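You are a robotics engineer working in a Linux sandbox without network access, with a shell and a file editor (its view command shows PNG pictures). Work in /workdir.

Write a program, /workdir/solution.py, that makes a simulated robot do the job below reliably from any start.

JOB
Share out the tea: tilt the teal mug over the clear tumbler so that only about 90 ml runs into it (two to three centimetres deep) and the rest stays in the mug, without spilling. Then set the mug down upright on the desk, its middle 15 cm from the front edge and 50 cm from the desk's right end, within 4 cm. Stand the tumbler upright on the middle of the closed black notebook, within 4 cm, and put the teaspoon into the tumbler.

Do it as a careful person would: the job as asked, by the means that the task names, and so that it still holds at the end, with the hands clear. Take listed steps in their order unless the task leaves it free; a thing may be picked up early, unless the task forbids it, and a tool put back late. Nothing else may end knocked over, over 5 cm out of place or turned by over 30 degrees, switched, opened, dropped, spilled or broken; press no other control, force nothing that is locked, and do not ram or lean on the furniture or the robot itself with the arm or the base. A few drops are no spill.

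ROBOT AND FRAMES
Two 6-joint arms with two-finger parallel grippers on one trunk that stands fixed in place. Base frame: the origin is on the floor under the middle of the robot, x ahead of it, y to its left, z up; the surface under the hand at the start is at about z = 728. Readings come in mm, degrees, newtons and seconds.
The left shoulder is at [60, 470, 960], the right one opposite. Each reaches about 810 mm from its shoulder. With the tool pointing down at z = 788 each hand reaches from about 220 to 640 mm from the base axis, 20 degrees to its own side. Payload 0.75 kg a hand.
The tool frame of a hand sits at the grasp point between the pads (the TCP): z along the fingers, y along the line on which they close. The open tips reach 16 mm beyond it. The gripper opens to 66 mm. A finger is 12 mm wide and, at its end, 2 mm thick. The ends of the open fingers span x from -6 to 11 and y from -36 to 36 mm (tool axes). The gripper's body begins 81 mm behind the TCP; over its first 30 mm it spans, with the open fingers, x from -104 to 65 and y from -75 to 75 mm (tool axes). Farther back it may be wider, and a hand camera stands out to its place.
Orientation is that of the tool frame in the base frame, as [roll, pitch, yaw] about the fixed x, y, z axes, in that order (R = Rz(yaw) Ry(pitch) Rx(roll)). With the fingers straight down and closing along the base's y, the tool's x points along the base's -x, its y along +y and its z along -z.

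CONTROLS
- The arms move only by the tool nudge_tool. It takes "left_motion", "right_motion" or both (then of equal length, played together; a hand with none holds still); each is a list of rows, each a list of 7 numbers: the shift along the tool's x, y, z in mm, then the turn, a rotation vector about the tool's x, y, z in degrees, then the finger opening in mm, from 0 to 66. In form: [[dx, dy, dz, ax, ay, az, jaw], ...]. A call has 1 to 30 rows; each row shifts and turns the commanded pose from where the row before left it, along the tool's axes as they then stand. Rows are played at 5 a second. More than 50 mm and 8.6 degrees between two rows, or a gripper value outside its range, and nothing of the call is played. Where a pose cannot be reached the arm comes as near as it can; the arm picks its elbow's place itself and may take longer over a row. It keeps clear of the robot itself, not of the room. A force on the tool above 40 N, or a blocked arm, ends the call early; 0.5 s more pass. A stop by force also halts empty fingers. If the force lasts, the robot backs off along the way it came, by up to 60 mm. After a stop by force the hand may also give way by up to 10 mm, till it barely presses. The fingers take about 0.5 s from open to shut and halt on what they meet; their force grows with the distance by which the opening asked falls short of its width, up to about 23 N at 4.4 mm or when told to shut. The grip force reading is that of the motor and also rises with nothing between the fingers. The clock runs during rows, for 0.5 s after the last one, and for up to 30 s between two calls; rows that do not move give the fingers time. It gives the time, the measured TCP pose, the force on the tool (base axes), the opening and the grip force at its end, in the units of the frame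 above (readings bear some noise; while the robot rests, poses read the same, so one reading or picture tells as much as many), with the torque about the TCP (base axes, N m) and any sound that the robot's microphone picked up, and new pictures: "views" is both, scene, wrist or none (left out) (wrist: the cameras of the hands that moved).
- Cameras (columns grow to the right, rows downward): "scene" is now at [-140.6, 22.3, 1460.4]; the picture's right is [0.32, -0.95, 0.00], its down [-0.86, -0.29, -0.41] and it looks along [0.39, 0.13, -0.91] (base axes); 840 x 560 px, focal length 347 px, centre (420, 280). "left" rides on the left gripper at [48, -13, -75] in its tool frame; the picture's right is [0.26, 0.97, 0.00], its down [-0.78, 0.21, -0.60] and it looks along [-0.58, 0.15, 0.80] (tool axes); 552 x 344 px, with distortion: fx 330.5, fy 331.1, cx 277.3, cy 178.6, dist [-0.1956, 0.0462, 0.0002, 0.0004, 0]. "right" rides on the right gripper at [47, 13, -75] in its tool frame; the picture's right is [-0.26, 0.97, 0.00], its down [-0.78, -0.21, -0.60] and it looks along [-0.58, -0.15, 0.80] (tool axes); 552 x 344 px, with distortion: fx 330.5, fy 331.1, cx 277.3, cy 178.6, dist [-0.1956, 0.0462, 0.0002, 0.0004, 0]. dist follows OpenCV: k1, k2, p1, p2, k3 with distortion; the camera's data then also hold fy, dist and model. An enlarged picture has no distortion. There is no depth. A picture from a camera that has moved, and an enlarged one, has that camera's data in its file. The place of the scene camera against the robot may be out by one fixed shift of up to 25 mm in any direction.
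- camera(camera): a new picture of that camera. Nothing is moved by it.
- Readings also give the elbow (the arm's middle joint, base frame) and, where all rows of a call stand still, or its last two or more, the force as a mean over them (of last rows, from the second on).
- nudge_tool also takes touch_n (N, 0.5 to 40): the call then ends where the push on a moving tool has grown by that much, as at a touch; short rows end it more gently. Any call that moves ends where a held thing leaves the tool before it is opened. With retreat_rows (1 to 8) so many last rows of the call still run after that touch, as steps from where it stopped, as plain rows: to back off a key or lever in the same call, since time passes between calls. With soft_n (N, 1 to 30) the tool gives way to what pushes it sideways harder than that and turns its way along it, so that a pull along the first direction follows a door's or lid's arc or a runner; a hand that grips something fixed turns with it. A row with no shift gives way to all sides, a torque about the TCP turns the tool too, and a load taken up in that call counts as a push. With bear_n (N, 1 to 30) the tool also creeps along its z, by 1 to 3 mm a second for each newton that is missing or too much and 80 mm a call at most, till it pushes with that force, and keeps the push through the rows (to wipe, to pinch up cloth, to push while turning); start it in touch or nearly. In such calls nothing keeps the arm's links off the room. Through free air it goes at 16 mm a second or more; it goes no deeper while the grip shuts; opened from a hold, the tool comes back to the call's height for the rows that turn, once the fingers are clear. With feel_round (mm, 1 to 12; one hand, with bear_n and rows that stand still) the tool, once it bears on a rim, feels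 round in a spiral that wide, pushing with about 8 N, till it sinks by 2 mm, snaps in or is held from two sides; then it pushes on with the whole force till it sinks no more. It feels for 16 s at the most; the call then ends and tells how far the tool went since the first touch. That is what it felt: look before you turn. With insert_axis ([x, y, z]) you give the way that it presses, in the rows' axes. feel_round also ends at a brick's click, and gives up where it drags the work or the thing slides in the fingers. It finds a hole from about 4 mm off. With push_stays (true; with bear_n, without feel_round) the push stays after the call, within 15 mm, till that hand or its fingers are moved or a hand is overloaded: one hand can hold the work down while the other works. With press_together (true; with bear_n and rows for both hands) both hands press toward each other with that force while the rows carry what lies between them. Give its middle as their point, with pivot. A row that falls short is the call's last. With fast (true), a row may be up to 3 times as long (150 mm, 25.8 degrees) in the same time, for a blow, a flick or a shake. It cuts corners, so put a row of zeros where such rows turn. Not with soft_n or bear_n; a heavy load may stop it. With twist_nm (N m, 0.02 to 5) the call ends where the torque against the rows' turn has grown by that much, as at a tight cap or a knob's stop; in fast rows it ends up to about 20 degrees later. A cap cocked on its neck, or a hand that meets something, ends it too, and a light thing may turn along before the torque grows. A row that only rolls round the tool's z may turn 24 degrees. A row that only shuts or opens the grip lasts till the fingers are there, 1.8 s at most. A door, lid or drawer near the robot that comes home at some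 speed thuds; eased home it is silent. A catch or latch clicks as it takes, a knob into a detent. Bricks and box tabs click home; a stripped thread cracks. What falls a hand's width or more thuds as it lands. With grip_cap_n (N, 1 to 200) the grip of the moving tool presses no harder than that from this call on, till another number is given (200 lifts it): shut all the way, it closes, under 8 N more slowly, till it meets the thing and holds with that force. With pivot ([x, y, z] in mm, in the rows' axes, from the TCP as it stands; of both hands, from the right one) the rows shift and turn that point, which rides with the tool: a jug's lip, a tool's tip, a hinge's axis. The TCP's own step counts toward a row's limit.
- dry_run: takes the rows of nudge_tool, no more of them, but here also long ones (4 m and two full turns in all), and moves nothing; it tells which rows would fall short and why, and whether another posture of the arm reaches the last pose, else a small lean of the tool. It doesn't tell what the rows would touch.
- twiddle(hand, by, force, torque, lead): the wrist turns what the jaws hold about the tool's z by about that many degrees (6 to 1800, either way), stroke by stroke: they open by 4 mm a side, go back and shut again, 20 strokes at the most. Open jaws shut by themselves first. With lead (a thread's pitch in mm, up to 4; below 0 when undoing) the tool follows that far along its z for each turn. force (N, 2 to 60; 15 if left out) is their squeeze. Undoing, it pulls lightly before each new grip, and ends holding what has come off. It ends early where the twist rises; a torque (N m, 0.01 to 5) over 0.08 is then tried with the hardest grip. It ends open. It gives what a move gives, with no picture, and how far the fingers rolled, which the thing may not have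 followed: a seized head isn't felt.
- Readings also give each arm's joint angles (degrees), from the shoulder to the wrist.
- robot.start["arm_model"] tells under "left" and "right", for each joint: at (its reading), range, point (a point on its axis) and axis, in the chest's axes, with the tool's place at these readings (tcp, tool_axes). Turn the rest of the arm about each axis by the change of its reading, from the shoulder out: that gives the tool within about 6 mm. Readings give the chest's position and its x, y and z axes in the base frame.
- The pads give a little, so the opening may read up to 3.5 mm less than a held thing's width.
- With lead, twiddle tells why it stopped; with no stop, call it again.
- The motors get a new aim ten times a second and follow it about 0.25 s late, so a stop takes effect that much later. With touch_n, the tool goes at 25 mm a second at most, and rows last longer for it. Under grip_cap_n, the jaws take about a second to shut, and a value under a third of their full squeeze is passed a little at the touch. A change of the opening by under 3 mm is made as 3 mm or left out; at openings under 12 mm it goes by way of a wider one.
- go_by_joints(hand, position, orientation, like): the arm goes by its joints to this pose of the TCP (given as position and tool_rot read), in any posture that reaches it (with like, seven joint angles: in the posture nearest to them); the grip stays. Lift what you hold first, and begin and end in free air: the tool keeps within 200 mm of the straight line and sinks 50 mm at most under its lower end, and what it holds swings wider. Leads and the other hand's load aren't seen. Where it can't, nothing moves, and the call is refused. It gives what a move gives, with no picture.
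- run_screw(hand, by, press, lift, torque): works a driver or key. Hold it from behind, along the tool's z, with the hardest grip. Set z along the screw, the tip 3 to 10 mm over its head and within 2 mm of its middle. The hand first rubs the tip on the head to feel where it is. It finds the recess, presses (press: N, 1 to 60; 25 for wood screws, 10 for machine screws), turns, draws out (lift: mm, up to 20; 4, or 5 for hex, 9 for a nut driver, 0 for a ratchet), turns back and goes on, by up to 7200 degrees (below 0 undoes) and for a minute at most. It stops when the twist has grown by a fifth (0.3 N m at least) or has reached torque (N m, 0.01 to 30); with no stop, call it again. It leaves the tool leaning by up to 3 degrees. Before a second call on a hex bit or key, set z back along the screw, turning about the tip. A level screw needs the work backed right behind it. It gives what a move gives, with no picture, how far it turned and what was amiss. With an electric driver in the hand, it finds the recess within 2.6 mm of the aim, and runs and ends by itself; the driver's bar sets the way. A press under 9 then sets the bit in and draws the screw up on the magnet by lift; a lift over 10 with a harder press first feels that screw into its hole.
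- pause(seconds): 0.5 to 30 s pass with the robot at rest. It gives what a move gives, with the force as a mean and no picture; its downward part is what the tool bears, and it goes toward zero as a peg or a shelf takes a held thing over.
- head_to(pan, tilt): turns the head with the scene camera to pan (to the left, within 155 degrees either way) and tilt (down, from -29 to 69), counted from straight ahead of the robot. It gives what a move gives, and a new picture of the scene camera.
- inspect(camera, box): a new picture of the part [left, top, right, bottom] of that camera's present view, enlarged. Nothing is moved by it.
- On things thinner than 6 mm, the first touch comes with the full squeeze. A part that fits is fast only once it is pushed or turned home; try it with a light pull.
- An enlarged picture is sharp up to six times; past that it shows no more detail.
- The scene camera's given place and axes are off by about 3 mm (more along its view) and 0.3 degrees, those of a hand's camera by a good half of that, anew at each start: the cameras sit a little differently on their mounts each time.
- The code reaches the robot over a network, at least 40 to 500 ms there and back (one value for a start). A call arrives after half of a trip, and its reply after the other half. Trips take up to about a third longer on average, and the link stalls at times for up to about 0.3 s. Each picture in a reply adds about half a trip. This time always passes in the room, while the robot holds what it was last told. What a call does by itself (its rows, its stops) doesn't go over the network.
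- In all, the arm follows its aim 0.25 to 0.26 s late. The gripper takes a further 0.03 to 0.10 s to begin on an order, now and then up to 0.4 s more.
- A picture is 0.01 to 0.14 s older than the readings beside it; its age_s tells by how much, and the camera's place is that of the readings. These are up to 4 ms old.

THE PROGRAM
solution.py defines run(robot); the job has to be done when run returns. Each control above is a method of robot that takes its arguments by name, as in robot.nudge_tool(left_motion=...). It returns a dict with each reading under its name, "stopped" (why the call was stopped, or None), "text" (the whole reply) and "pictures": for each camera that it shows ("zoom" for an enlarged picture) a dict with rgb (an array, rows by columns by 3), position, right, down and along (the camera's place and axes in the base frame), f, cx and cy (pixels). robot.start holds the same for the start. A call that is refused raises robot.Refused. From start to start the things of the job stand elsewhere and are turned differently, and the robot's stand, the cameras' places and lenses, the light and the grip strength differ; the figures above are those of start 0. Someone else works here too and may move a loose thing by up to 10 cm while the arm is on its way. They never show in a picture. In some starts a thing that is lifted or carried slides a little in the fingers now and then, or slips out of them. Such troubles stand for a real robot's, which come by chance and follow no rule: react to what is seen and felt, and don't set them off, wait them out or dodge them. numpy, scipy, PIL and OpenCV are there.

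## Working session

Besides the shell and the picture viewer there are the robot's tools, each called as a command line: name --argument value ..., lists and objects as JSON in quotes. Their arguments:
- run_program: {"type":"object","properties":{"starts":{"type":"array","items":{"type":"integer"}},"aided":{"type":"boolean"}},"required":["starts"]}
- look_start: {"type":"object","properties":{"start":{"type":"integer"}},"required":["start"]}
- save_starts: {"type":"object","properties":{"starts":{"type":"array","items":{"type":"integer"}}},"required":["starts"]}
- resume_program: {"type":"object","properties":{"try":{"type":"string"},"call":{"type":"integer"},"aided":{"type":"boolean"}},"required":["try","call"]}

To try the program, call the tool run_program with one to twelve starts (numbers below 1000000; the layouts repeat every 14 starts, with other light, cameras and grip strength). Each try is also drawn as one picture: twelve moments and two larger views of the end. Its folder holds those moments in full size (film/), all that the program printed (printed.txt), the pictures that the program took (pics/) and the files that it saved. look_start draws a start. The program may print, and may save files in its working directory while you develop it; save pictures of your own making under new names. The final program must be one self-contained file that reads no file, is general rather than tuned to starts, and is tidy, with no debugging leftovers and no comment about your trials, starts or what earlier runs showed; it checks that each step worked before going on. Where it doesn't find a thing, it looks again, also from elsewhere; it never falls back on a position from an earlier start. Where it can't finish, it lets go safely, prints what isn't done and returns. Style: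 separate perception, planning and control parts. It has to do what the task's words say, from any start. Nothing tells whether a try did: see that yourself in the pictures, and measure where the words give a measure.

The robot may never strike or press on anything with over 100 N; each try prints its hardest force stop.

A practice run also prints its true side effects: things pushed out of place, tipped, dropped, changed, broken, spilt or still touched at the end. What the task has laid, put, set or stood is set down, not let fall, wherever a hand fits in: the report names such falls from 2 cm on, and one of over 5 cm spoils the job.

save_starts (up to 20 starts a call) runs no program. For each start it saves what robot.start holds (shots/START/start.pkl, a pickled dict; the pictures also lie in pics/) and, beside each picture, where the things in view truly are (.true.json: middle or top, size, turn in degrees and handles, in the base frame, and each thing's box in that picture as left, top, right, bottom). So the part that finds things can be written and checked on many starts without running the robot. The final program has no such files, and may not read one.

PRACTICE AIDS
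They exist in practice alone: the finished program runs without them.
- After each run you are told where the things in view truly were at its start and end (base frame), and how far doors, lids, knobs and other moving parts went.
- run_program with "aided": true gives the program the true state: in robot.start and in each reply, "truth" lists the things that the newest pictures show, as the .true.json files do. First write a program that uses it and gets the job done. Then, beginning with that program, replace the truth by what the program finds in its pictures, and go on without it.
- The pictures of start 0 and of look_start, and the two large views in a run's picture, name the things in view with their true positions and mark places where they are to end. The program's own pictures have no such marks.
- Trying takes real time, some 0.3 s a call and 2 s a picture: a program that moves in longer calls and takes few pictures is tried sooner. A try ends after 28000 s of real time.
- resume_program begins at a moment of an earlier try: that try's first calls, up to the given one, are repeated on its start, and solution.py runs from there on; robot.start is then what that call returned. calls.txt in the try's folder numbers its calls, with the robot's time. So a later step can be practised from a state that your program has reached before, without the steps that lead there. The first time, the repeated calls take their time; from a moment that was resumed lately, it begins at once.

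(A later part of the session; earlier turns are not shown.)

```bash
cd /workdir/dev; cat src/d_plan.py
```

```text
# ======================================================================================
# Planning: the arms' kinematics and free room
# ======================================================================================

SHOULDERS = {"left": np.array([60.0, 470.0, 960.0]), "right": np.array([60.0, -470.0, 960.0])}
UPPER_ARM, FOREARM, WRIST_TO_TCP, ELBOW_SET = 305.9, 300.0, 200.0, 11.3
JOINT_LOW = np.array([-170.0, -100.0, 18.0, -172.0, -102.0, -172.0])
JOINT_HIGH = np.array([170.0, 67.0, 165.0, 172.0, 122.0, 172.0])
STRETCHED = 48.0  # with the elbow straighter than this, the joints' friction alone reads as a force that stops the arm
HAND_BODY = np.array([*product((-104, -60, -20, 20, 65), (-75, -25, 25, 75), (-81, -111)),
                      *product((-45, 45), (-45, 45), (-160, -220))], float)
FINGER = np.array([[0, 0, 16], [12, 0, 16], [5, 50, -20], [0, 110, -10], [-8, 0, -65], [-8, 70, -65]], float)
FINGERS = np.array([*product([0], (-22, 22), (16, -20)), *product((-15, 15), (-40, 40), [-55])], float)
HOVER = 85.0  # a hand comes down to a thing from at least this far above
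FREE_DEPTH = 420.0  # the monitor and the speakers stand farther from the desk's front edge


def about_z(degrees):
    c, s = np.cos(np.radians(degrees)), np.sin(np.radians(degrees))
    return np.array([[c, -s, 0], [s, c, 0], [0, 0, 1]])


def about_y(degrees):
    c, s = np.cos(np.radians(degrees)), np.sin(np.radians(degrees))
    return np.array([[c, 0, s], [0, 1, 0], [-s, 0, c]])


def compose(a, b):
    return Pose(a.position + a.axes @ b.position, a.axes @ b.axes)


def invert(pose):
    return Pose(-pose.axes.T @ pose.position, pose.axes.T)


def moved(pose, shift):
    return Pose(pose.position + shift, pose.axes)


def angle_between(a, b):
    return np.linalg.norm(turn_vector(b.axes @ a.axes.T))


def wrist_of(tool):
    return tool.position - WRIST_TO_TCP * tool.axes[:, 2]


def tool_pose(side, joints):
    base = about_z(joints[0])
    upper, fore = base @ about_y(joints[1] + ELBOW_SET), base @ about_y(joints[1] + joints[2])
    axes = fore @ about_z(joints[3]) @ about_y(joints[4]) @ about_z(joints[5])
    return Pose(SHOULDERS[side] + UPPER_ARM * upper[:, 2] + FOREARM * fore[:, 2] + WRIST_TO_TCP * axes[:, 2], axes)


def joints_for(side, tool, near=(0, 0, 0, 0, 90, 0)):
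    """The posture for a tool pose that is nearest to another, or None where there is none."""
    wrist = wrist_of(tool) - SHOULDERS[side]
    span = np.linalg.norm(wrist)
    bend = (span ** 2 - UPPER_ARM ** 2 - FOREARM ** 2) / (2 * UPPER_ARM * FOREARM)
    if abs(bend) >= 1:
        return None
    raised = np.arccos((UPPER_ARM ** 2 + span ** 2 - FOREARM ** 2) / (2 * UPPER_ARM * span))
    shoulder, elbow = np.degrees([np.arccos(wrist[2] / span) - raised, np.arccos(bend)])
    arm = [bearing(wrist), shoulder - ELBOW_SET, elbow + ELBOW_SET]
    m = (about_z(arm[0]) @ about_y(arm[1] + arm[2])).T @ tool.axes
    roll, pitch, spin = bearing(m[:, 2]), tilt_of(m[:, 2]), bearing(m[2] * [-1, 1, 1])
    joints = min(np.r_[arm, roll, pitch, spin], np.r_[arm, wrap(roll + 180), -pitch, wrap(spin + 180)],
                 key=lambda q: abs(wrap(q[3] - near[3])) + abs(q[4] - near[4]))
    return joints if (joints > JOINT_LOW).all() and (joints < JOINT_HIGH).all() else None


def strain(joints):
    """Grows from 0 as a posture nears a joint's end, the straight wrist or the stretched elbow."""
    room = np.minimum(joints - JOINT_LOW, JOINT_HIGH - joints) / [20, 10, 15, 20, 15, 15]
    stretch = max(STRETCHED + 20 - joints[2], 0) / 20
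    return float((np.maximum(1 - np.r_[room, abs(joints[4]) / 25], 0) ** 2).sum() + stretch ** 2)


class Room:
    """What a hand has to keep clear of: the desk, the platform, the desk's back and the vessels."""

    def __init__(self, front=None, vessels=()):
        self.front = front
        self.posts = [(vessel.rim, MUG_RADIUS) for vessel in vessels]
        self.posts += [(v.rim + (HANDLE_REACH - 16) * heading(v.handle) - 8 * UP, 16.0)
                       for v in vessels if v.handle is not None]

    def distance(self, points):
        """The least distance from these points to anything but the desk's top."""
        x, y, z = points.T
        distances = [np.max([x - PLATFORM_FRONT, np.abs(y) - PLATFORM_SIDE, z - PLATFORM_TOP], 0)]
        distances += [np.maximum(np.hypot(x - top[0], y - top[1]) - radius, z - top[2]) for top, radius in self.posts]
        if self.front is not None:
            distances.append(FREE_DEPTH + (points - self.front.point) @ heading(self.front.outward))
        return float(np.min(distances))

    def clearance(self, tool, fingers=True):
        body = tool.position + HAND_BODY @ tool.axes.T
        tips = tool.position + FINGERS @ tool.axes.T
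        headroom = body[:, 2].min() - DESK - NOTEBOOK_THICKNESS
        return min(self.distance(np.vstack([body, tips]) if fingers else body), headroom)

    def crowding(self, tool, fingers=True):
        """Grows from 0 as the hand comes near something; endless where it would touch."""
        clearance = self.clearance(tool, fingers)
        return np.inf if clearance < 2 else max(1 - clearance / 35, 0) ** 2


def track(side, tools, joints):
    """The postures that follow these tool poses on from a posture, or None."""
    path = [joints]
    for tool in tools:
        joints = joints_for(side, tool, joints)
        if joints is None or np.abs(joints - path[-1]).max() > 40:
            return None
        path.append(joints)


def straight(side, joints, target):
    start = tool_pose(side, joints)
    shift, twist = target.position - start.position, turn_vector(target.axes @ start.axes.T)
    tools = (Pose(start.position + t * shift, turn(t * twist) @ start.axes) for t in np.linspace(0, 1, 13)[1:])
    return track(side, tools, joints)


def swing(side, joints, target, room):
    """A way from posture to posture for the empty hand, arched as high as it needs to be."""
    t = np.linspace(0, 1, 25)[:, None]
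    paths = [joints + t * (target - joints) - arch * np.sin(np.pi * t) * [0, 1, 0, 0, 0, 0] for arch in (0, 6, 12, 20)]
    clearances = [min(room.clearance(tool_pose(side, q)) for q in path[1:-1]) for path in paths]
    return paths[int(np.argmax(np.minimum(clearances, 35)))]


def carry(side, joints, grip, target):
    """A way on which a held thing turns about the vertical and tilts as little and as late as it can."""
    start = compose(tool_pose(side, joints), invert(grip))
    first, last = bearing(start.axes[:, 0]), bearing(target.axes[:, 0])
    leaning = about_z(-first) @ start.axes
    tilting = turn_vector(about_z(-last) @ target.axes @ leaning.T)
    spin = wrap(last - first)
    lateness = (2, 1, 0.6) if tilt_of(target.axes[:, 2]) > tilt_of(start.axes[:, 2]) else (0.6, 1, 2)
    for angle, power in product((spin, spin - np.copysign(360, spin)), lateness):
        poses = (Pose(start.position + t * (target.position - start.position),
                      about_z(first + t * angle) @ turn(t ** power * tilting) @ leaning)
                 for t in np.linspace(0, 1, 31)[1:])
        path = track(side, (compose(pose, grip) for pose in poses), joints)
        if path is not None and max(map(strain, path)) < max(strain(path[0]), strain(path[-1])) + 0.5:
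            return path
    return None


def cheapest(options):
    """The feasible ones of (cost, choice) pairs, the cheapest first."""
    return sorted((option for option in options if np.isfinite(option[0])), key=lambda option: option[0])


def posture_cost(side, tool, room, rise, fingers=True):
    """How awkward it is to come down to a tool pose, and to leave it again by a rise."""
    high, low = joints_for(side, moved(tool, max(rise, HOVER) * UP)), joints_for(side, tool)
    if high is None or low is None or np.abs(high - low).max() > 60:
        return np.inf
    return max(strain(high), strain(low)) + room.crowding(tool, fingers)


# ======================================================================================
# Planning: grips, the pour and the places
# ======================================================================================
# A vessel's frame lies at the middle of its rim, with z along its axis and x toward the
# fingers. The spoon's frame lies under its middle, with x toward the bowl. A grip is the
# tool's pose in the frame of what it holds.

Grasp = namedtuple("Grasp", "side frame grip")
DEEPEST_BITE, CARRY_GAP = 46.0, 30.0
SPOON_BITE = -35.0
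MUG_RISE, TUMBLER_RISE, SPOON_RISE = TUMBLER_HEIGHT + CARRY_GAP, 56.0, 110.0


def upright(position, facing):
    return Pose(np.asarray(position, float), about_z(facing))


def lifted(grasp, rise):
    """The posture with the thing grasped and raised."""
    return joints_for(grasp.side, moved(compose(grasp.frame, grasp.grip), rise * UP))


def dry_bite(freeboard):
    """How deep the finger tips go into a vessel and stay out of its tea."""
    return min(freeboard - 7, DEEPEST_BITE)


def rim_grip(bite, lean, flip):
    """One finger inside the wall and one outside, the hand leaning along the rim, the wedge of the pad centred."""
    axes = about_z(90 * flip - 180) @ about_y(180 + lean)
    depth = bite - max(abs(lean) - FINGER_TAPER, 0) / 2
    edges = np.r_[0, depth * np.tan(np.radians([lean - FINGER_TAPER, lean + FINGER_TAPER]))]
    tip = np.array([MUG_RADIUS - 2, flip * (edges.min() + edges.max()) / 2, -depth])
    return Pose(tip - axes @ [FINGER_MIDDLE, 0, FINGER_TIP], axes)


def grip_of(vessel, tool):
    """The grip with which a tool at this pose holds this vessel."""
    closing = tool.axes[:, 1] * np.sign(tool.axes[:, 1] @ (tool.position - vessel.rim))
    across = unit(np.cross(vessel.axis, closing))
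    return compose(invert(Pose(vessel.rim, np.stack([np.cross(across, vessel.axis), across, vessel.axis], 1))), tool)


def rim_grasps(vessel, bite, room, rise):
    """The ways to take a vessel by its rim, the easiest first. Fingers that lean beyond their taper twist it askew."""
    beside_handle = np.array([-110, -90, -70, 70, 90, 110])
    facings = np.arange(0, 360, 15) if vessel.handle is None else vessel.handle + beside_handle
    options = []
    for side, flip, lean, facing in product(SHOULDERS, (1, -1), (0, -12, 12, -24, 24), facings):
        grasp = Grasp(side, upright(vessel.rim, facing), rim_grip(bite, lean, flip))
        in_view = flip == (1 if side == "right" else -1)
        cost = posture_cost(side, compose(grasp.frame, grasp.grip), room, rise)
        cost += (lean / (48 if lean > 0 else 36)) ** 2 + 2.5 * (abs(lean) > FINGER_TAPER) + 0.05 * (not in_view)
        options.append((cost, grasp))
    return cheapest(options)


def set_down_way(side, joints, grip, spots, room, rise):
    """Cost, frame and way for standing a held vessel at one of some frames, coming from a rise above."""
    start = bearing(compose(tool_pose(side, joints), invert(grip)).axes[:, 0])
    options = cheapest((cost + posture_cost(side, compose(frame, grip), room, rise)
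                        + 0.1 * abs(wrap(bearing(frame.axes[:, 0]) - start)) / 90, frame) for cost, frame in spots)
    for cost, frame in options[:6]:
        way = carry(side, joints, grip, moved(frame, rise * UP))
        if way is not None and straight(side, way[-1], compose(frame, grip)) is not None:
            return cost, frame, way
    return None


def mug_spots(goal, handle_offset, room):
    """Frames that put the mug, handle included, on its goal or as near to it as there is room."""
    shifts = [np.zeros(3), *(length * heading(way) for length in (20, 60) for way in range(0, 360, 45))]
    spots = []
    for facing, shift in product(np.arange(0, 360, 20), shifts):
        handle = heading(facing + handle_offset)
        rim = at_height(goal, DESK + MUG_HEIGHT) - (HANDLE_REACH - MUG_RADIUS) / 4 * handle + shift
        outline = np.vstack([circle(rim, UP, MUG_RADIUS, 12)[0], rim + HANDLE_REACH * handle]) - 50 * UP
        free = room.distance(outline)
        if free > 10:
            spots.append((np.linalg.norm(shift) / 20 + max(1 - free / 50, 0), upright(rim, facing)))
    return sorted(spots, key=lambda spot: spot[0])[:40]


def any_facing(places):
    return [(cost, upright(place, facing)) for cost, place in places for facing in range(0, 360, 15)]


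def relay_place(notebook, front):
    """Where the tumbler stands firm within reach of both hands: well on the notebook, or well off it on the desk."""
    places = np.array([*product(range(250, 460, 10), range(-120, 121, 10), [DESK])])
    along, across, _ = np.abs((places - notebook.centre) @ about_z(notebook.yaw)).T
    beside = np.maximum(along - NOTEBOOK_LENGTH / 2, across - NOTEBOOK_WIDTH / 2)
    inland = (front.point - places) @ heading(front.outward)
    margin = np.maximum(-beside - 4, np.minimum(beside, inland) - 20) - TUMBLER_FOOT
    reach = np.max([np.linalg.norm((places - shoulder)[:, :2], axis=1) for shoulder in SHOULDERS.values()], 0)
    best = np.where(margin > 0, reach - 2 * np.minimum(margin, 12), np.inf).argmin()
    return places[best] + (TUMBLER_HEIGHT + NOTEBOOK_THICKNESS * (beside[best] < 0)) * UP


def tumbler_spots(tumbler, notebook, front):
    """Frames that put the tumbler on the notebook's middle or, if one hand cannot, where the other takes it on."""
    middle, relay = notebook.centre + TUMBLER_HEIGHT * UP, relay_place(notebook, front)
    nearer = [(0.4, middle + 12 * heading(bearing(shoulder - middle))) for shoulder in SHOULDERS.values()]
    return any_facing([(0.0, middle), *nearer] + [(1.0, relay)] * (gap(relay, tumbler.rim) > 40))


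def transfer_grasps(vessel, bite, spots, room, rise):
    """The grasps with which one hand takes a vessel to one of some frames, the best first."""
    places, plans = {}, []
    for cost, grasp in rim_grasps(vessel, bite, room, rise):
        kind = (grasp.side, grasp.grip.axes.round(2).tobytes())
        if kind not in places:
            places[kind] = min((extra + posture_cost(grasp.side, compose(frame, grasp.grip), room, rise)
                                for extra, frame in spots), default=np.inf)
        plans.append((cost + places[kind], grasp))
    return [grasp for _, grasp in cheapest(plans)[:10]
            if set_down_way(grasp.side, lifted(grasp, rise), grasp.grip, spots, room, rise)]


def mug_holds(tilt):
    """How much tea stays in the mug at a tilt."""
    x = (np.arange(100) + 0.5) / 50 * MUG_BORE - MUG_BORE
    depth = np.maximum(MUG_DEPTH - (MUG_BORE - x) * np.tan(np.radians(tilt)), 0)
    return float((2 * np.sqrt(MUG_BORE ** 2 - x ** 2) * depth).mean() * 2 * MUG_BORE / 1000)


def tilt_holding(volume):
    tilts = np.arange(89.0, 9.0, -1.0)
    return float(np.interp(volume, [mug_holds(tilt) for tilt in tilts], tilts))


def pour_frame(tumbler, facing, tilt, rise=0.0):
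    """The mug's frame with its lip over the tumbler and its side just clear of the glass."""
    height = max(35 / np.tan(np.radians(tilt)) + 13, 24) + rise
    axes = about_z(facing) @ about_y(-tilt)
    return Pose(tumbler.rim + 4 * heading(facing) + height * UP + MUG_RADIUS * axes[:, 0], axes)


def ready_frame(tumbler, facing, tilt):
    """Like pour_frame, but with all of the mug above the glass."""
    frame = pour_frame(tumbler, facing, tilt)
    lowest = frame.position - MUG_RADIUS * frame.axes[:, 0] - MUG_HEIGHT * frame.axes[:, 2]
    return moved(frame, (tumbler.rim[2] + CARRY_GAP - lowest[2]) * UP)


def pour_tilts(start, end):
    """The tilt row by row: briskly past the first drops, a short hold, and quickly back."""
    forth = np.linspace(start, end, int(np.ceil((end - start) / 2.3)) + 1)[1:]
    return np.r_[forth, [end] * 5, np.linspace(end, start - 4, 7)[1:]]


def pour_way(side, joints, grip, tumbler, tilt, room, eye):
    """The side from which the held mug best pours, seen side-on from the eye, and the way there."""
    sight = bearing(tumbler.rim - eye)
    options = []
    for facing in np.arange(0, 360, 10):
        frames = [ready_frame(tumbler, facing, tilt)]
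        frames += [pour_frame(tumbler, facing, steeper) for steeper in np.linspace(tilt + 8, 92, 12)]
        tools = [compose(frame, grip) for frame in frames]
        first = joints_for(side, tools[0])
        path = None if first is None else track(side, tools, first)
        if path is not None:
            hurry = np.abs(np.diff(path[2:], axis=0)).max() / 20
            end_on = np.cos(np.radians(facing - sight)) ** 2
            cost = max(map(strain, path)) + max(map(room.crowding, tools)) + hurry + end_on
            options.append((cost, (facing, frames[0], first)))
    for cost, (facing, frame, first) in cheapest(options)[:4]:
        way = carry(side, joints, grip, frame)
        if way is not None and np.abs(way[-1] - first).max() < 1:
            return cost, facing, way
    return None


def pour_grasps(mug, bite, tumbler, goal, tilt, room, eye):
    """The grasps with which one hand takes the mug, pours from it and reaches its goal, the best first."""
    sides = [side for side, shoulder in SHOULDERS.items() if gap(goal, shoulder) < 620]
    options = []
    for cost, grasp in [option for option in rim_grasps(mug, bite, room, MUG_RISE) if option[1].side in sides][:36]:
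        way = pour_way(grasp.side, lifted(grasp, MUG_RISE), grasp.grip, tumbler, tilt, room, eye)
        if way:
            options.append((cost + way[0], grasp))
    return [grasp for _, grasp in cheapest(options)]


def spoon_grip(lean):
    """The finger tips on the desk at either edge of the handle, pointing toward the bowl by a lean."""
    axes = about_y(180 - lean)
    corner = FINGER_WIDTH * max(np.sin(np.radians(lean)), 0)
    return Pose(np.array([SPOON_BITE, 0, corner]) - FINGER_TIP * axes[:, 2], axes)


def spoon_frame(tumbler, facing, slope):
    """The spoon's frame where it stands in the tumbler, the bowl's tip just above the floor."""
    axes = about_z(facing) @ about_y(slope)
    above_floor = np.interp(slope, [54, 60], [11, 3])
    tip = tumbler.rim + (above_floor - TUMBLER_DEPTH) * UP + 0.55 * (90 - slope) * heading(facing)
    return Pose(tip - axes @ [SPOON_LENGTH / 2, 0, 8], axes)


def spoon_entry(tumbler, facing, slope):
    """The spoon's frame with the bowl's tip above the middle of the tumbler."""
    axes = spoon_frame(tumbler, facing, slope).axes
    return Pose(tumbler.rim + CARRY_GAP * UP - axes @ [SPOON_LENGTH / 2 - 8, 0, 8], axes)


def rise_over_rim(tool, tumbler):
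    """How much higher a hand has to stay so that its fingers, which widen toward it, pass well over the rim."""
    x, y, z = ((circle(tumbler.rim, UP, TUMBLER_RADIUS)[0] - tool.position) @ tool.axes).T
    needed = FINGER_WIDTH / 2 + (FINGER_TIP - z) * np.tan(np.radians(FINGER_TAPER)) + 6
    return float((needed - np.abs(x - FINGER_MIDDLE))[(np.abs(y) < 20) & (z < FINGER_TIP)].max(initial=0))


def spoon_way(side, joints, grip, tumbler, room, eye):
    """Cost, facing, slope and way for bringing the held spoon over the tumbler, in sight of the eye."""
    sight = bearing(tumbler.rim - eye)
    options = []
    for facing, slope in product(np.arange(0, 360, 15), (54, 60, 68, 76)):
        high, low = (compose(frame(tumbler, facing, slope), grip) for frame in (spoon_entry, spoon_frame))
        first = joints_for(side, high)
        path = None if first is None else straight(side, first, low)
        if path is not None:
            hiding = 3 * max(-np.cos(np.radians(facing - sight)), 0)
            cost = max(map(strain, path)) + room.crowding(low, False) + hiding + (76 - slope) / 80
            options.append((cost + rise_over_rim(low, tumbler) / 12, (facing, slope)))
    for cost, (facing, slope) in cheapest(options)[:12]:
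        way = carry(side, joints, grip, spoon_entry(tumbler, facing, slope))
        if way is not None and straight(side, way[-1], compose(spoon_frame(tumbler, facing, slope), grip)) is not None:
            return cost, facing, slope, way
    return None


def spoon_grasps(spoon, tumbler, room, eye):
    """The grasps with which one hand takes the spoon and stands it in the tumbler, the best first."""
    grasps, options = [], []
    for side, lean, askew in product(SHOULDERS, (20, 10, 0, -10, -20, -25, -30), (0, -7, 7, -14, 14)):
        grasp = Grasp(side, upright(spoon.centre, spoon.yaw + askew), spoon_grip(lean))
        cost = posture_cost(side, compose(grasp.frame, grasp.grip), room, SPOON_RISE)
        grasps.append((cost + abs(10 - lean) / 100 + (askew / 10) ** 2, grasp))
    for cost, grasp in cheapest(grasps)[:12]:
        way = spoon_way(grasp.side, lifted(grasp, SPOON_RISE), grasp.grip, tumbler, room, eye)
        if way:
            options.append((cost + way[0], grasp))
    return [grasp for _, grasp in cheapest(options)]


def looking_tool(side, camera, facing, room):
    """A posture with the fingers down and the hand's camera near a place, looking about this way."""
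    tools = (Pose(camera - 75 * UP + 48 * heading(way), about_z(way) @ about_y(180))
             for way in facing + np.array([0, -20, 20, -40, 40]))
    postures = (joints_for(side, tool) for tool in tools if room.clearance(tool) > 20)
    return next((joints for joints in postures if joints is not None and strain(joints) < 0.5), None)
```

```bash
cd /workdir/dev; cat src/e_arm.py
```

```text
# ======================================================================================
# Control: arms and head
# ======================================================================================

class Mishap(Exception):
    """A step went wrong in a way that a fresh look and a new try may mend."""


class Stall(Mishap):
    """The stretched arm was stopped by the friction of its own joints."""


def required(value, complaint):
    if value is None:
        raise Mishap(complaint)
    return value


def first_of(finds):
    return next((find for find in finds if find is not None), None)


class Arm:
    """Moves one arm through postures, making up for the sag and the friction of its joints."""

    FRICTION = np.array([0.15, 1.0, 0.4, 0.2, 0.15, 0.15])
    MIRROR = {"left": np.array([-1, 1, 1, -1, 1, -1]), "right": np.ones(6)}
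    MOST_ROWS = 30

    def __init__(self, robot, side):
        self.robot, self.side = robot, side
        self._read(robot.start)
        self._rebase()
        self.sag = np.zeros(6)
        self.opening = float(np.clip(self.width, 0, 66))

    def _read(self, reply):
        self.joints = np.delete(reply[f"{self.side}_joint angles"], 2) * self.MIRROR[self.side]
        self.tool = Pose(np.array(reply[f"{self.side}_position"], float),
                         Rotation.from_euler("xyz", reply[f"{self.side}_tool_rot"], degrees=True).as_matrix())
        self.width, self.support = reply[f"{self.side}_width"], reply[f"{self.side}_force"][2]

    @property
    def holds(self):
        """Whether something keeps the shut fingers apart."""
        return self.width > 0.7

    def _rebase(self):
        self.wanted, self.command, self.slack = self.joints, self.joints, np.zeros(6)

    def follow(self, postures, pressing=False):
        """Plays one posture per row. Unless the hand is pressing on something, its sag is learned."""
        rows, last = [], tool_pose(self.side, self.command)
        wanted, slack, command = self.wanted, self.slack, self.command
        for posture in postures:
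            slack = np.clip(slack + (posture - wanted) / 0.15, -1, 1)
            wanted, command = posture, posture + self.sag + self.FRICTION * slack
            command[2] = max(command[2], ELBOW_SET + 5)
            pose = tool_pose(self.side, command)
            step = compose(invert(last), pose)
            rows.append([*step.position.tolist(), *turn_vector(step.axes).tolist(), self.opening])
            last = pose
        try:
            reply = self.robot.nudge_tool(**{f"{self.side}_motion": rows})
        except self.robot.Refused as refusal:
            raise Mishap(f"the {self.side} arm refused a move: {refusal}") from refusal
        self._read(reply)
        self.wanted, self.slack, self.command = wanted, slack, command
        if reply["stopped"]:
            self._rebase()
            stalled = "force" in reply["stopped"] and self.joints[2] < STRETCHED + 7
            raise (Stall if stalled else Mishap)(f"the {self.side} arm was {reply['stopped'].split(';')[0]}")
        if not pressing:
            self.sag = np.clip(command - self.joints - self.FRICTION * slack, -5, 5)
            self.wanted = self.joints

    def _glide(self, path, pace):
        tools = [tool_pose(self.side, joints) for joints in path]
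        steps = [max(np.linalg.norm(b.position - a.position) / pace, angle_between(a, b) / 5.5, change / 8, 1e-6)
                 for a, b, change in zip(tools, tools[1:], np.abs(np.diff(path, axis=0)).max(1))]
        progress = np.r_[0, np.cumsum(steps)]
        calls = int(np.ceil(1.5 * progress[-1] / (self.MOST_ROWS - 2)))
        t = np.linspace(0, 1, int(1.5 * progress[-1] / calls) + 2)[1:]
        for call in range(calls):
            marks = (call + np.r_[t * t * (3 - 2 * t), 1]) * progress[-1] / calls
            self.follow(np.stack([np.interp(marks, progress, angles) for angles in path.T], 1))

    def move(self, path, pace=30.0):
        """Goes along a path of postures, easing in and out, at most pace millimetres a row."""
        for _ in range(5):
            try:
                return self._glide(path, pace)
            except Stall:
                passed = min(np.linalg.norm(path - self.joints, axis=1).argmin() + 1, len(path) - 1)
                path = np.vstack([self.joints, path[passed:]])
        raise Mishap(f"the {self.side} arm cannot get on")

    def go(self, posture, room):
        self.move(swing(self.side, self.joints, required(posture, "a place is out of reach"), room), pace=32)

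    def reach(self, tool, pace=15.0, within=3.0):
        """Goes straight to a tool pose and makes good what is left of the way."""
        for _ in range(3):
            if np.linalg.norm(tool.position - self.tool.position) < within and angle_between(tool, self.tool) < 1.5:
                break
            self.move(required(straight(self.side, self.joints, tool), "a place is out of reach"), pace)

    def rise(self, height, pace=15.0):
        """Goes straight up as much of a height as the arm can."""
        paths = (straight(self.side, self.joints, moved(self.tool, share * height * UP)) for share in (1, 0.7, 0.4))
        self.move(required(first_of(paths), "the arm cannot rise"), pace)

    def touch_down(self, most, support):
        """Lowers the hand in small steps until it falls behind its aim and this force bears it, then lets it rest."""
        start, usual = tool_pose(self.side, self.joints), 0.0
        for depth in np.arange(2.0, most + 7, 2.0):
            posture = required(joints_for(self.side, moved(start, -depth * UP), self.joints), "a place is out of reach")
            self.follow([(self.wanted + posture) / 2, posture], pressing=True)
            behind = self.tool.position[2] - (start.position[2] - depth) - usual
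            if behind > 1 and self.support > support + 1.5 * max(3.2 - behind, 0):
                self.wanted, self.slack = self.joints, -0.5 * self.slack
                self.follow([self.wanted] * 2, pressing=True)
                return
            usual += 0.07 * behind
        raise Mishap("the hand met nothing where it should have")

    def set_fingers(self, opening, pressing=False):
        self.opening = opening
        self.follow([self.wanted] * 3, pressing)

    def look(self):
        """A picture from the hand's camera, with the fingers blocked out."""
        view = View(self.robot.camera(camera=self.side)["pictures"][self.side])
        for sign in (-1, 1):
            finger = (FINGER + [0, self.width / 2, 0]) * [1, sign, 1]
            view.blocked |= view.silhouette(self.tool.position + finger @ self.tool.axes.T)
        return view


class Head:
    """The scene camera, with its place corrected by the platform that it sees."""

    def __init__(self, robot):
        self.robot = robot
        self.shift = self.whole = self.position = self.offset = None

    def turn(self, pan=0.0, tilt=66.0):
        picture = self.robot.head_to(pan=pan, tilt=tilt)["pictures"]["scene"]
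        if self.shift is None:
            self.shift = required(camera_shift(View(picture)), "the platform's edges are not to be seen")
        shift = camera_shift(View(picture), self.shift, (20, 20, 0.5))
        self.whole = View(picture, self.shift if shift is None else shift)
        self.position = self.whole.position
        self.offset = self.position - picture["position"]
        return self.whole

    def zoom(self, place, span=0.0):
        """An enlarged picture of a place, at least a span wide."""
        size = np.array([self.whole.width, self.whole.height])
        half = np.array([3, 2]) * np.clip(round(span * self.whole.scale(place) / 6), 24, size[1] // 4)
        centre = np.clip(self.whole.project(place).round(), half, size - half)
        box = [int(edge) for edge in (*(centre - half), *(centre + half))]
        return View(self.robot.inspect(camera="scene", box=box)["pictures"]["zoom"], self.offset)
```

```bash
cd /workdir/dev; cat src/f_job.py
```

```text
# ======================================================================================
# Control: the job
# ======================================================================================

# What a hand holds, how it was taken, how it now sits in the fingers, and how far
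# the arm's readings put it from where the head saw it.
Load = namedtuple("Load", "arm thing grasp grip drift")
RIMS = {"mug": white_rim, "tumbler": glass_rim}
PARKED = np.array([12.0, -23.0, 115.0, 0.0, 88.0, 0.0])
SEARCH_PLACES = np.array([[400, -170, DESK], [430, 270, DESK], [300, -520, DESK], [620, 50, DESK]])
SEARCH_AREA = (460, 620)
FRONT_BEVEL, END_BEVEL = 13.0, 7.0  # how far the desk's edges reach beyond where its top is seen to end
WIDE_OPEN, RIM_OPENING, SPOON_OPENING = 66.0, 40.0, 32.0
EMPTY_TOUCH, LADEN_TOUCH = 10.0, 6.5  # upward forces beyond what friction gives a sinking hand, in newtons
CARRY_HEIGHTS = {"mug": 230.0, "tumbler": 160.0, "teaspoon": 200.0}
MOST_MISHAPS, MOST_SLIDE = 14, 14.0
CLINGING = 4.0  # tea above the lip that the first, short pour leaves in the mug


class Job:
    def __init__(self, robot):
        self.arms = {side: Arm(robot, side) for side in SHOULDERS}
        self.head = Head(robot)
        self.front = self.goal = self.mug = self.tumbler = self.notebook = self.load = None
        self.in_mug, self.in_tumbler = None, 0.0
        self.glimpse = self.without_spoon = None
        self.tries = Counter()

    # ---- looking

    def room(self, without=None):
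        return Room(self.front, [v for v in (self.mug, self.tumbler) if v is not None and v is not without])

    def views(self, places, by_head):
        """Pictures of these places: from the head, then from a hand if the hands are free."""
        for place in places if by_head else ():
            yield self.head.zoom(place, 700), place
        for place in places if self.load is None else ():
            arm = min(self.arms.values(), key=lambda arm: gap(place, SHOULDERS[arm.side]))
            facing = bearing(place - SHOULDERS[arm.side])
            posture = looking_tool(arm.side, at_height(place - 170 * heading(facing), DESK + 360), facing, self.room())
            if posture is not None:
                arm.opening = WIDE_OPEN
                arm.go(posture, self.room())
                view = arm.look()
                arm.go(PARKED, self.room())
                yield view, place

    def seek(self, name, finder, first=None, by_head=True):
        places = [*([] if first is None else [at_height(first, DESK)]), *SEARCH_PLACES]
        finds = (finder(*sight) for sight in self.views(places, by_head))
        return required(first_of(finds), f"the {name} is not to be found")

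    def locate_mug(self):
        def finder(view, _):
            for place in teal_blobs(view, DESK + 45)[:3]:
                mug = find_mug(self.head.zoom(at_height(place, DESK + 50)), place)
                if mug:
                    return mug

        self.mug = self.seek("mug", finder, self.mug and self.mug.rim)

    def locate_tumbler(self):
        def finder(view, place):
            tumbler = find_tumbler(view, place, SEARCH_AREA, self.in_tumbler)
            return tumbler and self.see_tumbler(tumbler.rim)

        last = self.tumbler and self.tumbler.rim
        seen = (self.tumbler and self.see_tumbler(last)) or self.see_tumbler_on_notebook()
        self.tumbler = seen or self.seek("tumbler", finder, last)

    def see_tumbler(self, near, least=0.4):
        """The tumbler if it stands near a place, on the desk or on the notebook."""
        if self.notebook and gap(near, self.notebook.centre) < 100:
            return self.see_tumbler_on_notebook()
        return find_tumbler(self.head.zoom(near - 25 * UP), near, (70, 70), self.in_tumbler, least)

    def see_tumbler_on_notebook(self):
        return self.notebook and find_tumbler_on(self.head.zoom(self.notebook.centre + 50 * UP), self.notebook)

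    def locate_notebook(self):
        self.notebook = self.seek("notebook", lambda view, place: find_notebook(view, place, SEARCH_AREA),
                                  self.notebook.centre if self.notebook else SEARCH_PLACES[:2].mean(0))

    def locate_spoon(self):
        """The teaspoon about where a hand has glimpsed it, or else by a search; every third one leaves the head out."""
        glimpse, self.glimpse = self.glimpse, None
        if glimpse:
            return find_spoon(self.head.zoom(glimpse.centre, 700), glimpse.centre, (280, 280)) or glimpse
        self.tries["search"] += 1
        return self.seek("teaspoon", lambda view, place: find_spoon(view, place, SEARCH_AREA), SEARCH_PLACES[1],
                         by_head=self.tries["search"] % 3 > 0)

    def locate_goal(self):
        """The mug's goal, from the desk's right end (by the head) and its front edge (by a hand)."""
        self.locate_mug()
        along = wood_grain(self.head.zoom(self.mug.rim, 700), self.mug.rim)
        stretch = self.mug.rim + 600 * heading(along) + 150 * heading(along + 90)
        ends = (find_edge(self.head.turn(pan, 52), self.mug.rim, stretch, (1000, 700), along, 60)
                for pan in (-45, -25, -60))
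        end = first_of(ends)
        self.head.turn()
        end = required(end, "the desk's right end is not to be found")
        front = required(first_of(self.front_edges(end.outward - 90)), "the desk's front edge is not to be found")
        self.front = Edge(front.point + FRONT_BEVEL * heading(front.outward), end.outward - 90)
        normals = heading(np.array([self.front.outward, end.outward]))
        offsets = [self.front.point @ normals[0] - MUG_FROM_FRONT, end.point @ normals[1] + END_BEVEL - MUG_FROM_END]
        self.goal = at_height(np.linalg.solve(normals[:, :2], offsets), DESK)

    def front_edges(self, outward):
        """What the right hand sees of the front edge, with the mug as its landmark, from place after place."""
        arm = self.arms["right"]
        arm.opening = WIDE_OPEN
        for back, left, height in ((70, 0, 300), (50, 70, 330), (100, -40, 280)):
            camera = at_height(self.mug.rim + about_z(outward) @ [-back, -left, 0], DESK + height)
            posture = looking_tool(arm.side, camera, outward, self.room())
            if posture is None:
                continue
            arm.go(posture, self.room())
            view = arm.look()
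            mug = find_mug(self.head.zoom(self.mug.rim - 45 * UP), self.mug.rim)
            seen = mug and find_rim(view, mug, white_rim, 30)
            if seen:
                aim_by_landmark(view, wrist_of(arm.tool), seen.rim, mug.rim)
                view.blocked |= mug_silhouette(view, mug.rim)
                yield find_edge(view, mug.rim, mug.rim + 230 * heading(outward), (400, 400), outward, 0)

    # ---- taking and leaving things

    def park(self):
        for arm in self.arms.values():
            if np.abs(arm.joints - PARKED).max() > 5:
                if arm.tool.position[2] < DESK + 170:
                    arm.rise(DESK + 190 - arm.tool.position[2])
                arm.go(PARKED, self.room())

    def choose(self, thing, grasps):
        """The best grasp; after every two tries at a thing, the next one."""
        if not grasps:
            raise Mishap(f"no hand can move the {thing} as it needs to")
        self.tries[thing] += 1
        return grasps[(self.tries[thing] - 1) // 2 % len(grasps)]

    def take_vessel(self, thing, vessel, grasps, rise):
        """Comes down over the rim under the hand's camera, grips the wall and lifts."""
        grasp = self.choose(thing, grasps)
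        arm = self.arms[grasp.side]
        tool = compose(grasp.frame, grasp.grip)
        bite = FINGER_TIP - grasp.grip.position[2]
        arm.opening = RIM_OPENING
        arm.go(joints_for(arm.side, moved(tool, HOVER * UP)), self.room())
        seen = vessel
        for height, reach in ((bite + 8, 20), (bite - 24, 10), (0, 0)):
            seen = find_rim(arm.look(), seen, RIMS[thing], reach)
            if seen is None or np.linalg.norm(seen.rim - vessel.rim) > 35:
                raise Mishap("the rim is not where it was")
            arm.reach(moved(tool, seen.rim - vessel.rim + height * UP), pace=10)
        if arm.tool.position[2] > (tool.position + seen.rim - vessel.rim)[2] + 6:
            raise Mishap("the fingers do not get down over the rim")
        arm.set_fingers(0.0)
        if not arm.holds or arm.width > 12:
            raise Mishap(f"the fingers closed to {arm.width:.0f} mm on the rim")
        self.load = Load(arm, thing, grasp, grasp.grip, seen.rim - vessel.rim)
        arm.reach(moved(arm.tool, rise * UP), pace=9, within=12)
        self.check_load()
        self.check_bite(self.load.grip)

    def take_spoon(self, spoon, grasps):
        """Comes down over the handle under the hand's camera, feels for the desk, grips and lifts."""
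        grasp = self.choose("teaspoon", grasps)
        arm = self.arms[grasp.side]
        askew = bearing(grasp.frame.axes[:, 0]) - spoon.yaw
        arm.opening = WIDE_OPEN
        tool = compose(grasp.frame, grasp.grip)
        arm.go(joints_for(arm.side, moved(tool, tool.axes @ [25, 0, -70])), self.room())
        seen = spoon
        for height, opening in ((30, 50.0), (11, SPOON_OPENING)):
            view, last = arm.look(), seen
            seen = find_spoon(view, last.centre, (60, 60), last.yaw + np.arange(-12, 13, 3))
            if seen is None:
                self.glimpse = find_spoon(view, last.centre, (240, 240))
                raise Mishap("the teaspoon is not where it was")
            arm.opening = opening
            arm.reach(moved(compose(upright(seen.centre, seen.yaw + askew), grasp.grip), height * UP), pace=10)
        arm.touch_down(25, EMPTY_TOUCH)
        arm.set_fingers(0.0, pressing=True)
        if not arm.holds or arm.width > 14:
            raise Mishap(f"the fingers closed to {arm.width:.0f} mm on the teaspoon")
        self.load = Load(arm, "teaspoon", grasp, grasp.grip, seen.centre - spoon.centre)
        arm.rise(SPOON_RISE)
        self.check_load()

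    def see_grip(self):
        """How the held mug sits in the fingers now."""
        arm = self.load.arm
        frame = compose(arm.tool, invert(self.load.grasp.grip))
        seen = find_gripped_mug(arm.look(), Vessel(frame.position, frame.axes[:, 2]), arm.tool)
        return grip_of(seen, arm.tool) if seen else self.load.grip

    def check_load(self):
        """Makes sure that the thing is still held, and notes how the mug sits in the fingers."""
        if not self.load.arm.holds:
            raise Mishap("what the hand held has slipped out")
        if self.load.thing == "mug":
            self.load = self.load._replace(grip=self.see_grip())

    def sight_mug(self):
        """Corrects the held mug's grip and drift by what the head sees; tells whether it saw the mug."""
        arm, frame = self.load.arm, self.held_frame()
        guess = Vessel(frame.position - self.load.drift, frame.axes[:, 2])
        view = self.head.zoom(guess.rim - 45 * guess.axis)
        view.block_black()
        seen = find_held_mug(view, guess)
        if seen is None:
            return False
        twist = turn_onto(guess.axis, seen.axis)
        pivot = (wrist_of(arm.tool) + arm.tool.position) / 2
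        frame = Pose(pivot + twist @ (frame.position - pivot), twist @ frame.axes)
        self.load = self.load._replace(grip=compose(invert(frame), arm.tool), drift=frame.position - seen.rim)
        return True

    def held_frame(self):
        """The load's frame by the arm's readings."""
        return compose(self.load.arm.tool, invert(self.load.grip))

    def tool_for(self, frame):
        """The tool pose that brings the load to a frame."""
        return moved(compose(frame, self.load.grip), self.load.drift)

    def stand(self, frame):
        """Lowers the load onto a frame. The clear tumbler may have slid unseen, so its last way is felt for longer."""
        height = DEEPEST_BITE if self.load.thing == "tumbler" else 15
        self.load.arm.reach(moved(self.tool_for(frame), height * UP), pace=10, within=4)
        self.lower(height + 30)

    def lower(self, most):
        """Goes down until the load bears, lets go and rises."""
        arm = self.load.arm
        touch, opening = (LADEN_TOUCH, RIM_OPENING) if self.load.thing in RIMS else (EMPTY_TOUCH, SPOON_OPENING)
        arm.touch_down(most, touch)
        arm.set_fingers(opening)
        self.load = None
        arm.rise(HOVER)

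    def carry_over(self, spots, room, rise):
        """Brings the held vessel above the best of some frames, and gives that frame."""
        arm = self.load.arm
        plan = set_down_way(arm.side, arm.joints, self.load.grip, spots, room, rise)
        _, frame, way = required(plan, f"the {self.load.thing}'s place is out of reach")
        arm.move(way, pace=21)
        self.check_load()
        return frame

    def stand_mug(self, place):
        room = self.room(self.mug)
        handle_offset = self.mug.handle - bearing(self.load.grasp.frame.axes[:, 0])
        frame = self.carry_over(mug_spots(place, handle_offset, room), room, MUG_RISE)
        self.load.arm.reach(moved(self.tool_for(frame), 45 * UP), within=8)
        self.check_load()
        self.sight_mug()
        self.stand(frame)
        self.mug = Vessel(frame.position, UP, bearing(frame.axes[:, 0]) + handle_offset)

    def put_back(self):
        """Returns what a hand holds to where it was taken from."""
        self.check_load()
        arm, thing, origin = self.load.arm, self.load.thing, self.load.grasp.frame
        place = self.held_frame().position - self.load.drift
        if gap(place, origin.position) < 25:
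            return self.stand(origin)
        with suppress(Mishap):
            arm.rise(max(DESK + CARRY_HEIGHTS[thing] - place[2], 1))
        if thing == "mug":
            self.stand_mug(origin.position)
        elif thing == "tumbler":
            self.stand(self.carry_over(any_facing([(0.0, origin.position)]), self.room(self.tumbler), TUMBLER_RISE))
        else:
            way = carry(arm.side, arm.joints, self.load.grip, moved(origin, SPOON_RISE * UP))
            arm.move(required(way, "there is no way back"), pace=20)
            self.check_load()
            self.stand(origin)

    def recover(self):
        """Leaves the hands empty, open and out of the way."""
        if self.load and self.load.arm.holds:
            self.put_back()
        self.load = None
        for arm in self.arms.values():
            if arm.opening < SPOON_OPENING:
                arm.set_fingers(SPOON_OPENING)
        self.park()

    def give_up(self):
        """Ends with empty hands: what cannot be put back is lowered where it is."""
        with suppress(Mishap):
            self.recover()
        if self.load:
            with suppress(Mishap):
                self.lower(250)

    # ---- the steps

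    def survey(self):
        self.head.turn()
        self.locate_goal()

    def share_tea(self):
        """Pours the tumbler's share and stands the mug on its goal."""
        self.locate_mug()
        self.locate_tumbler()
        if not self.in_tumbler:
            view = self.head.zoom(self.mug.rim - 45 * UP)
            self.in_mug = required(tea_in_mug(view, self.mug), "the tea in the mug is not to be seen")
        grasps = pour_grasps(self.mug, self.mug_bite(), self.tumbler, self.goal, self.ready_tilt(),
                             self.room(self.mug), self.head.position)
        self.take_vessel("mug", self.mug, grasps, MUG_RISE)
        for _ in range(3):
            if not self.tea_is_shared():
                self.pour()
        self.stand_mug(self.goal)

    def mug_bite(self):
        return dry_bite(MUG_DEPTH - self.in_mug / MUG_SECTION)

    def ready_tilt(self):
        return min(tilt_holding(self.in_mug) - 20, 45)

    def pour(self):
        """Brings the mug's lip over the tumbler, tilts it as far as the rest allows, and measures the share."""
        arm, total = self.load.arm, self.in_mug + self.in_tumbler
        ready, start = self.ready_tilt(), tilt_holding(self.in_mug) - 9
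        facing = self.bring_mug_over(ready)
        for rise in (15, 0, 0, 0, 0):
            if not self.sight_mug() or np.linalg.norm(self.load.drift) > 32:
                raise Mishap("the mug is not to be seen where the hand should have it")
            target = moved(self.tool_for(pour_frame(self.tumbler, facing, start)), rise * UP)
            if not rise and np.linalg.norm(target.position - arm.tool.position) < 3:
                break
            arm.reach(target, pace=8, within=2)
        self.check_tumbler()
        self.check_bite(self.see_grip())
        end = min(tilt_holding(total - SHARE - (0 if self.in_tumbler else CLINGING)), 88)
        tools = [self.tool_for(pour_frame(self.tumbler, facing, tilt)) for tilt in pour_tilts(start, end)]
        postures = required(track(arm.side, tools, arm.joints), "there is no way to pour")[1:]
        self.in_mug, self.in_tumbler = total - SHARE, SHARE
        with suppress(Stall):
            arm.follow(postures)
        arm.reach(self.tool_for(ready_frame(self.tumbler, facing, ready)), pace=10, within=10)
        self.check_load()
        self.in_tumbler = tea_in_tumbler(self.head.zoom(self.tumbler.rim - 25 * UP), self.tumbler) or SHARE
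        self.in_mug = total - self.in_tumbler
        print(f"The tumbler holds {self.in_tumbler:.0f} ml.")

    def bring_mug_over(self, tilt):
        """Carries the mug over the tumbler, following it if it is moved; gives the side that it pours from."""
        arm = self.load.arm
        for _ in range(3):
            tumbler, room = self.tumbler, self.room(self.mug)
            plan = pour_way(arm.side, arm.joints, self.load.grip, tumbler, tilt, room, self.head.position)
            _, facing, way = required(plan, "there is no way to pour")
            arm.move(way, pace=22)
            self.check_load()
            self.check_bite(self.load.grip)
            self.locate_tumbler()
            if gap(self.tumbler.rim, tumbler.rim) < 15:
                return facing
        raise Mishap("the tumbler does not stay in its place")

    def move_mug(self):
        self.locate_tumbler()
        room = self.room(self.mug)
        grasps = transfer_grasps(self.mug, self.mug_bite(), mug_spots(self.goal, 90, room), room, MUG_RISE)
        self.take_vessel("mug", self.mug, grasps, MUG_RISE)
        self.stand_mug(self.goal)

    def move_tumbler(self):
        """Stands the tumbler on the notebook, following that if it is moved, or on the way there."""
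        bite = dry_bite(TUMBLER_DEPTH - self.in_tumbler / TUMBLER_SECTION)
        spots, room = tumbler_spots(self.tumbler, self.notebook, self.front), self.room(self.tumbler)
        grasps = transfer_grasps(self.tumbler, bite, spots, room, TUMBLER_RISE)
        self.take_vessel("tumbler", self.tumbler, grasps, TUMBLER_RISE + NOTEBOOK_THICKNESS)
        for _ in range(3):
            last = self.notebook
            frame = self.carry_over(tumbler_spots(self.tumbler, last, self.front), room, TUMBLER_RISE)
            self.notebook = find_notebook(self.head.zoom(last.centre, 700), last.centre, (240, 240), least=0.52) or last
            if gap(self.notebook.centre, last.centre) < 15:
                break
        self.stand(frame)
        self.tumbler = Vessel(frame.position)

    def put_spoon(self):
        spoon, tumbler, room = self.locate_spoon(), self.tumbler, self.room()
        before = self.head.zoom(tumbler.rim)
        self.take_spoon(spoon, spoon_grasps(spoon, tumbler, room, self.head.position))
        arm, self.without_spoon = self.load.arm, (before, tumbler)
        plan = spoon_way(arm.side, arm.joints, self.load.grip, tumbler, room, self.head.position)
        _, facing, slope, way = required(plan, "the tumbler is out of reach")
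        arm.move(way, pace=25)
        self.check_load()
        self.check_tumbler()
        view = self.head.zoom(tumbler.rim)
        shift = required(find_held_spoon(view, before, self.held_frame()), "the teaspoon is not to be seen in the hand")
        high, low = (compose(frame(tumbler, facing, slope), self.load.grip) for frame in (spoon_entry, spoon_frame))
        arm.reach(moved(high, -shift), pace=8)
        arm.reach(moved(low, rise_over_rim(low, tumbler) * UP - shift), pace=8)
        arm.set_fingers(SPOON_OPENING)
        self.load = None
        arm.reach(moved(arm.tool, 20 * UP - 50 * arm.tool.axes[:, 2]), within=10)

    # ---- checks

    def check_bite(self, grip):
        if grip.position[2] > self.load.grasp.grip.position[2] + MOST_SLIDE:
            raise Mishap("the rim has slid too far in the fingers")

    def check_tumbler(self):
        """Makes sure that the tumbler, partly hidden by what hangs over it, is still in its place."""
        seen = self.see_tumbler(self.tumbler.rim, least=0.3)
        if seen is None or gap(seen.rim, self.tumbler.rim) > 8:
            raise Mishap("the tumbler is not where it was")

    def tea_is_shared(self):
        return self.in_tumbler > SHARE - 13

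    def mug_is_placed(self):
        """Whether the mug is on its goal, or as near as the tumbler lets it come."""
        self.locate_mug()
        middle = self.mug.rim + (HANDLE_REACH - MUG_RADIUS) / 4 * heading(self.mug.handle)
        return gap(middle, self.goal) < (20 if gap(self.tumbler.rim, self.goal) > 130 else 90)

    def tumbler_is_placed(self):
        self.locate_notebook()
        self.locate_tumbler()
        return gap(self.tumbler.rim, self.notebook.centre) < 27

    def spoon_is_placed(self):
        if self.without_spoon is None:
            return False
        return spoon_shows_in(self.head.zoom(self.tumbler.rim), self.tumbler, *self.without_spoon)


def run(robot):
    job = Job(robot)
    steps = [("finding the mug's place", lambda: job.goal is not None, job.survey),
             ("sharing the tea", job.tea_is_shared, job.share_tea),
             ("setting down the mug", job.mug_is_placed, job.move_mug),
             ("standing the tumbler on the notebook", job.tumbler_is_placed, job.move_tumbler),
             ("putting the teaspoon into the tumbler", job.spoon_is_placed, job.put_spoon)]
    reached = 0
    for _ in range(len(steps) + MOST_MISHAPS):
        try:
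            job.recover()
            for reached, (_, is_done, step) in enumerate(steps):
                if not is_done():
                    step()
                    break
            else:
                print("The job is done.")
                return
        except (Mishap, robot.Refused) as mishap:
            print(f"While {steps[reached][0]}: {mishap}.")
    job.give_up()
    print("Not done:", ", ".join(name for name, _, _ in steps[reached:]))
```

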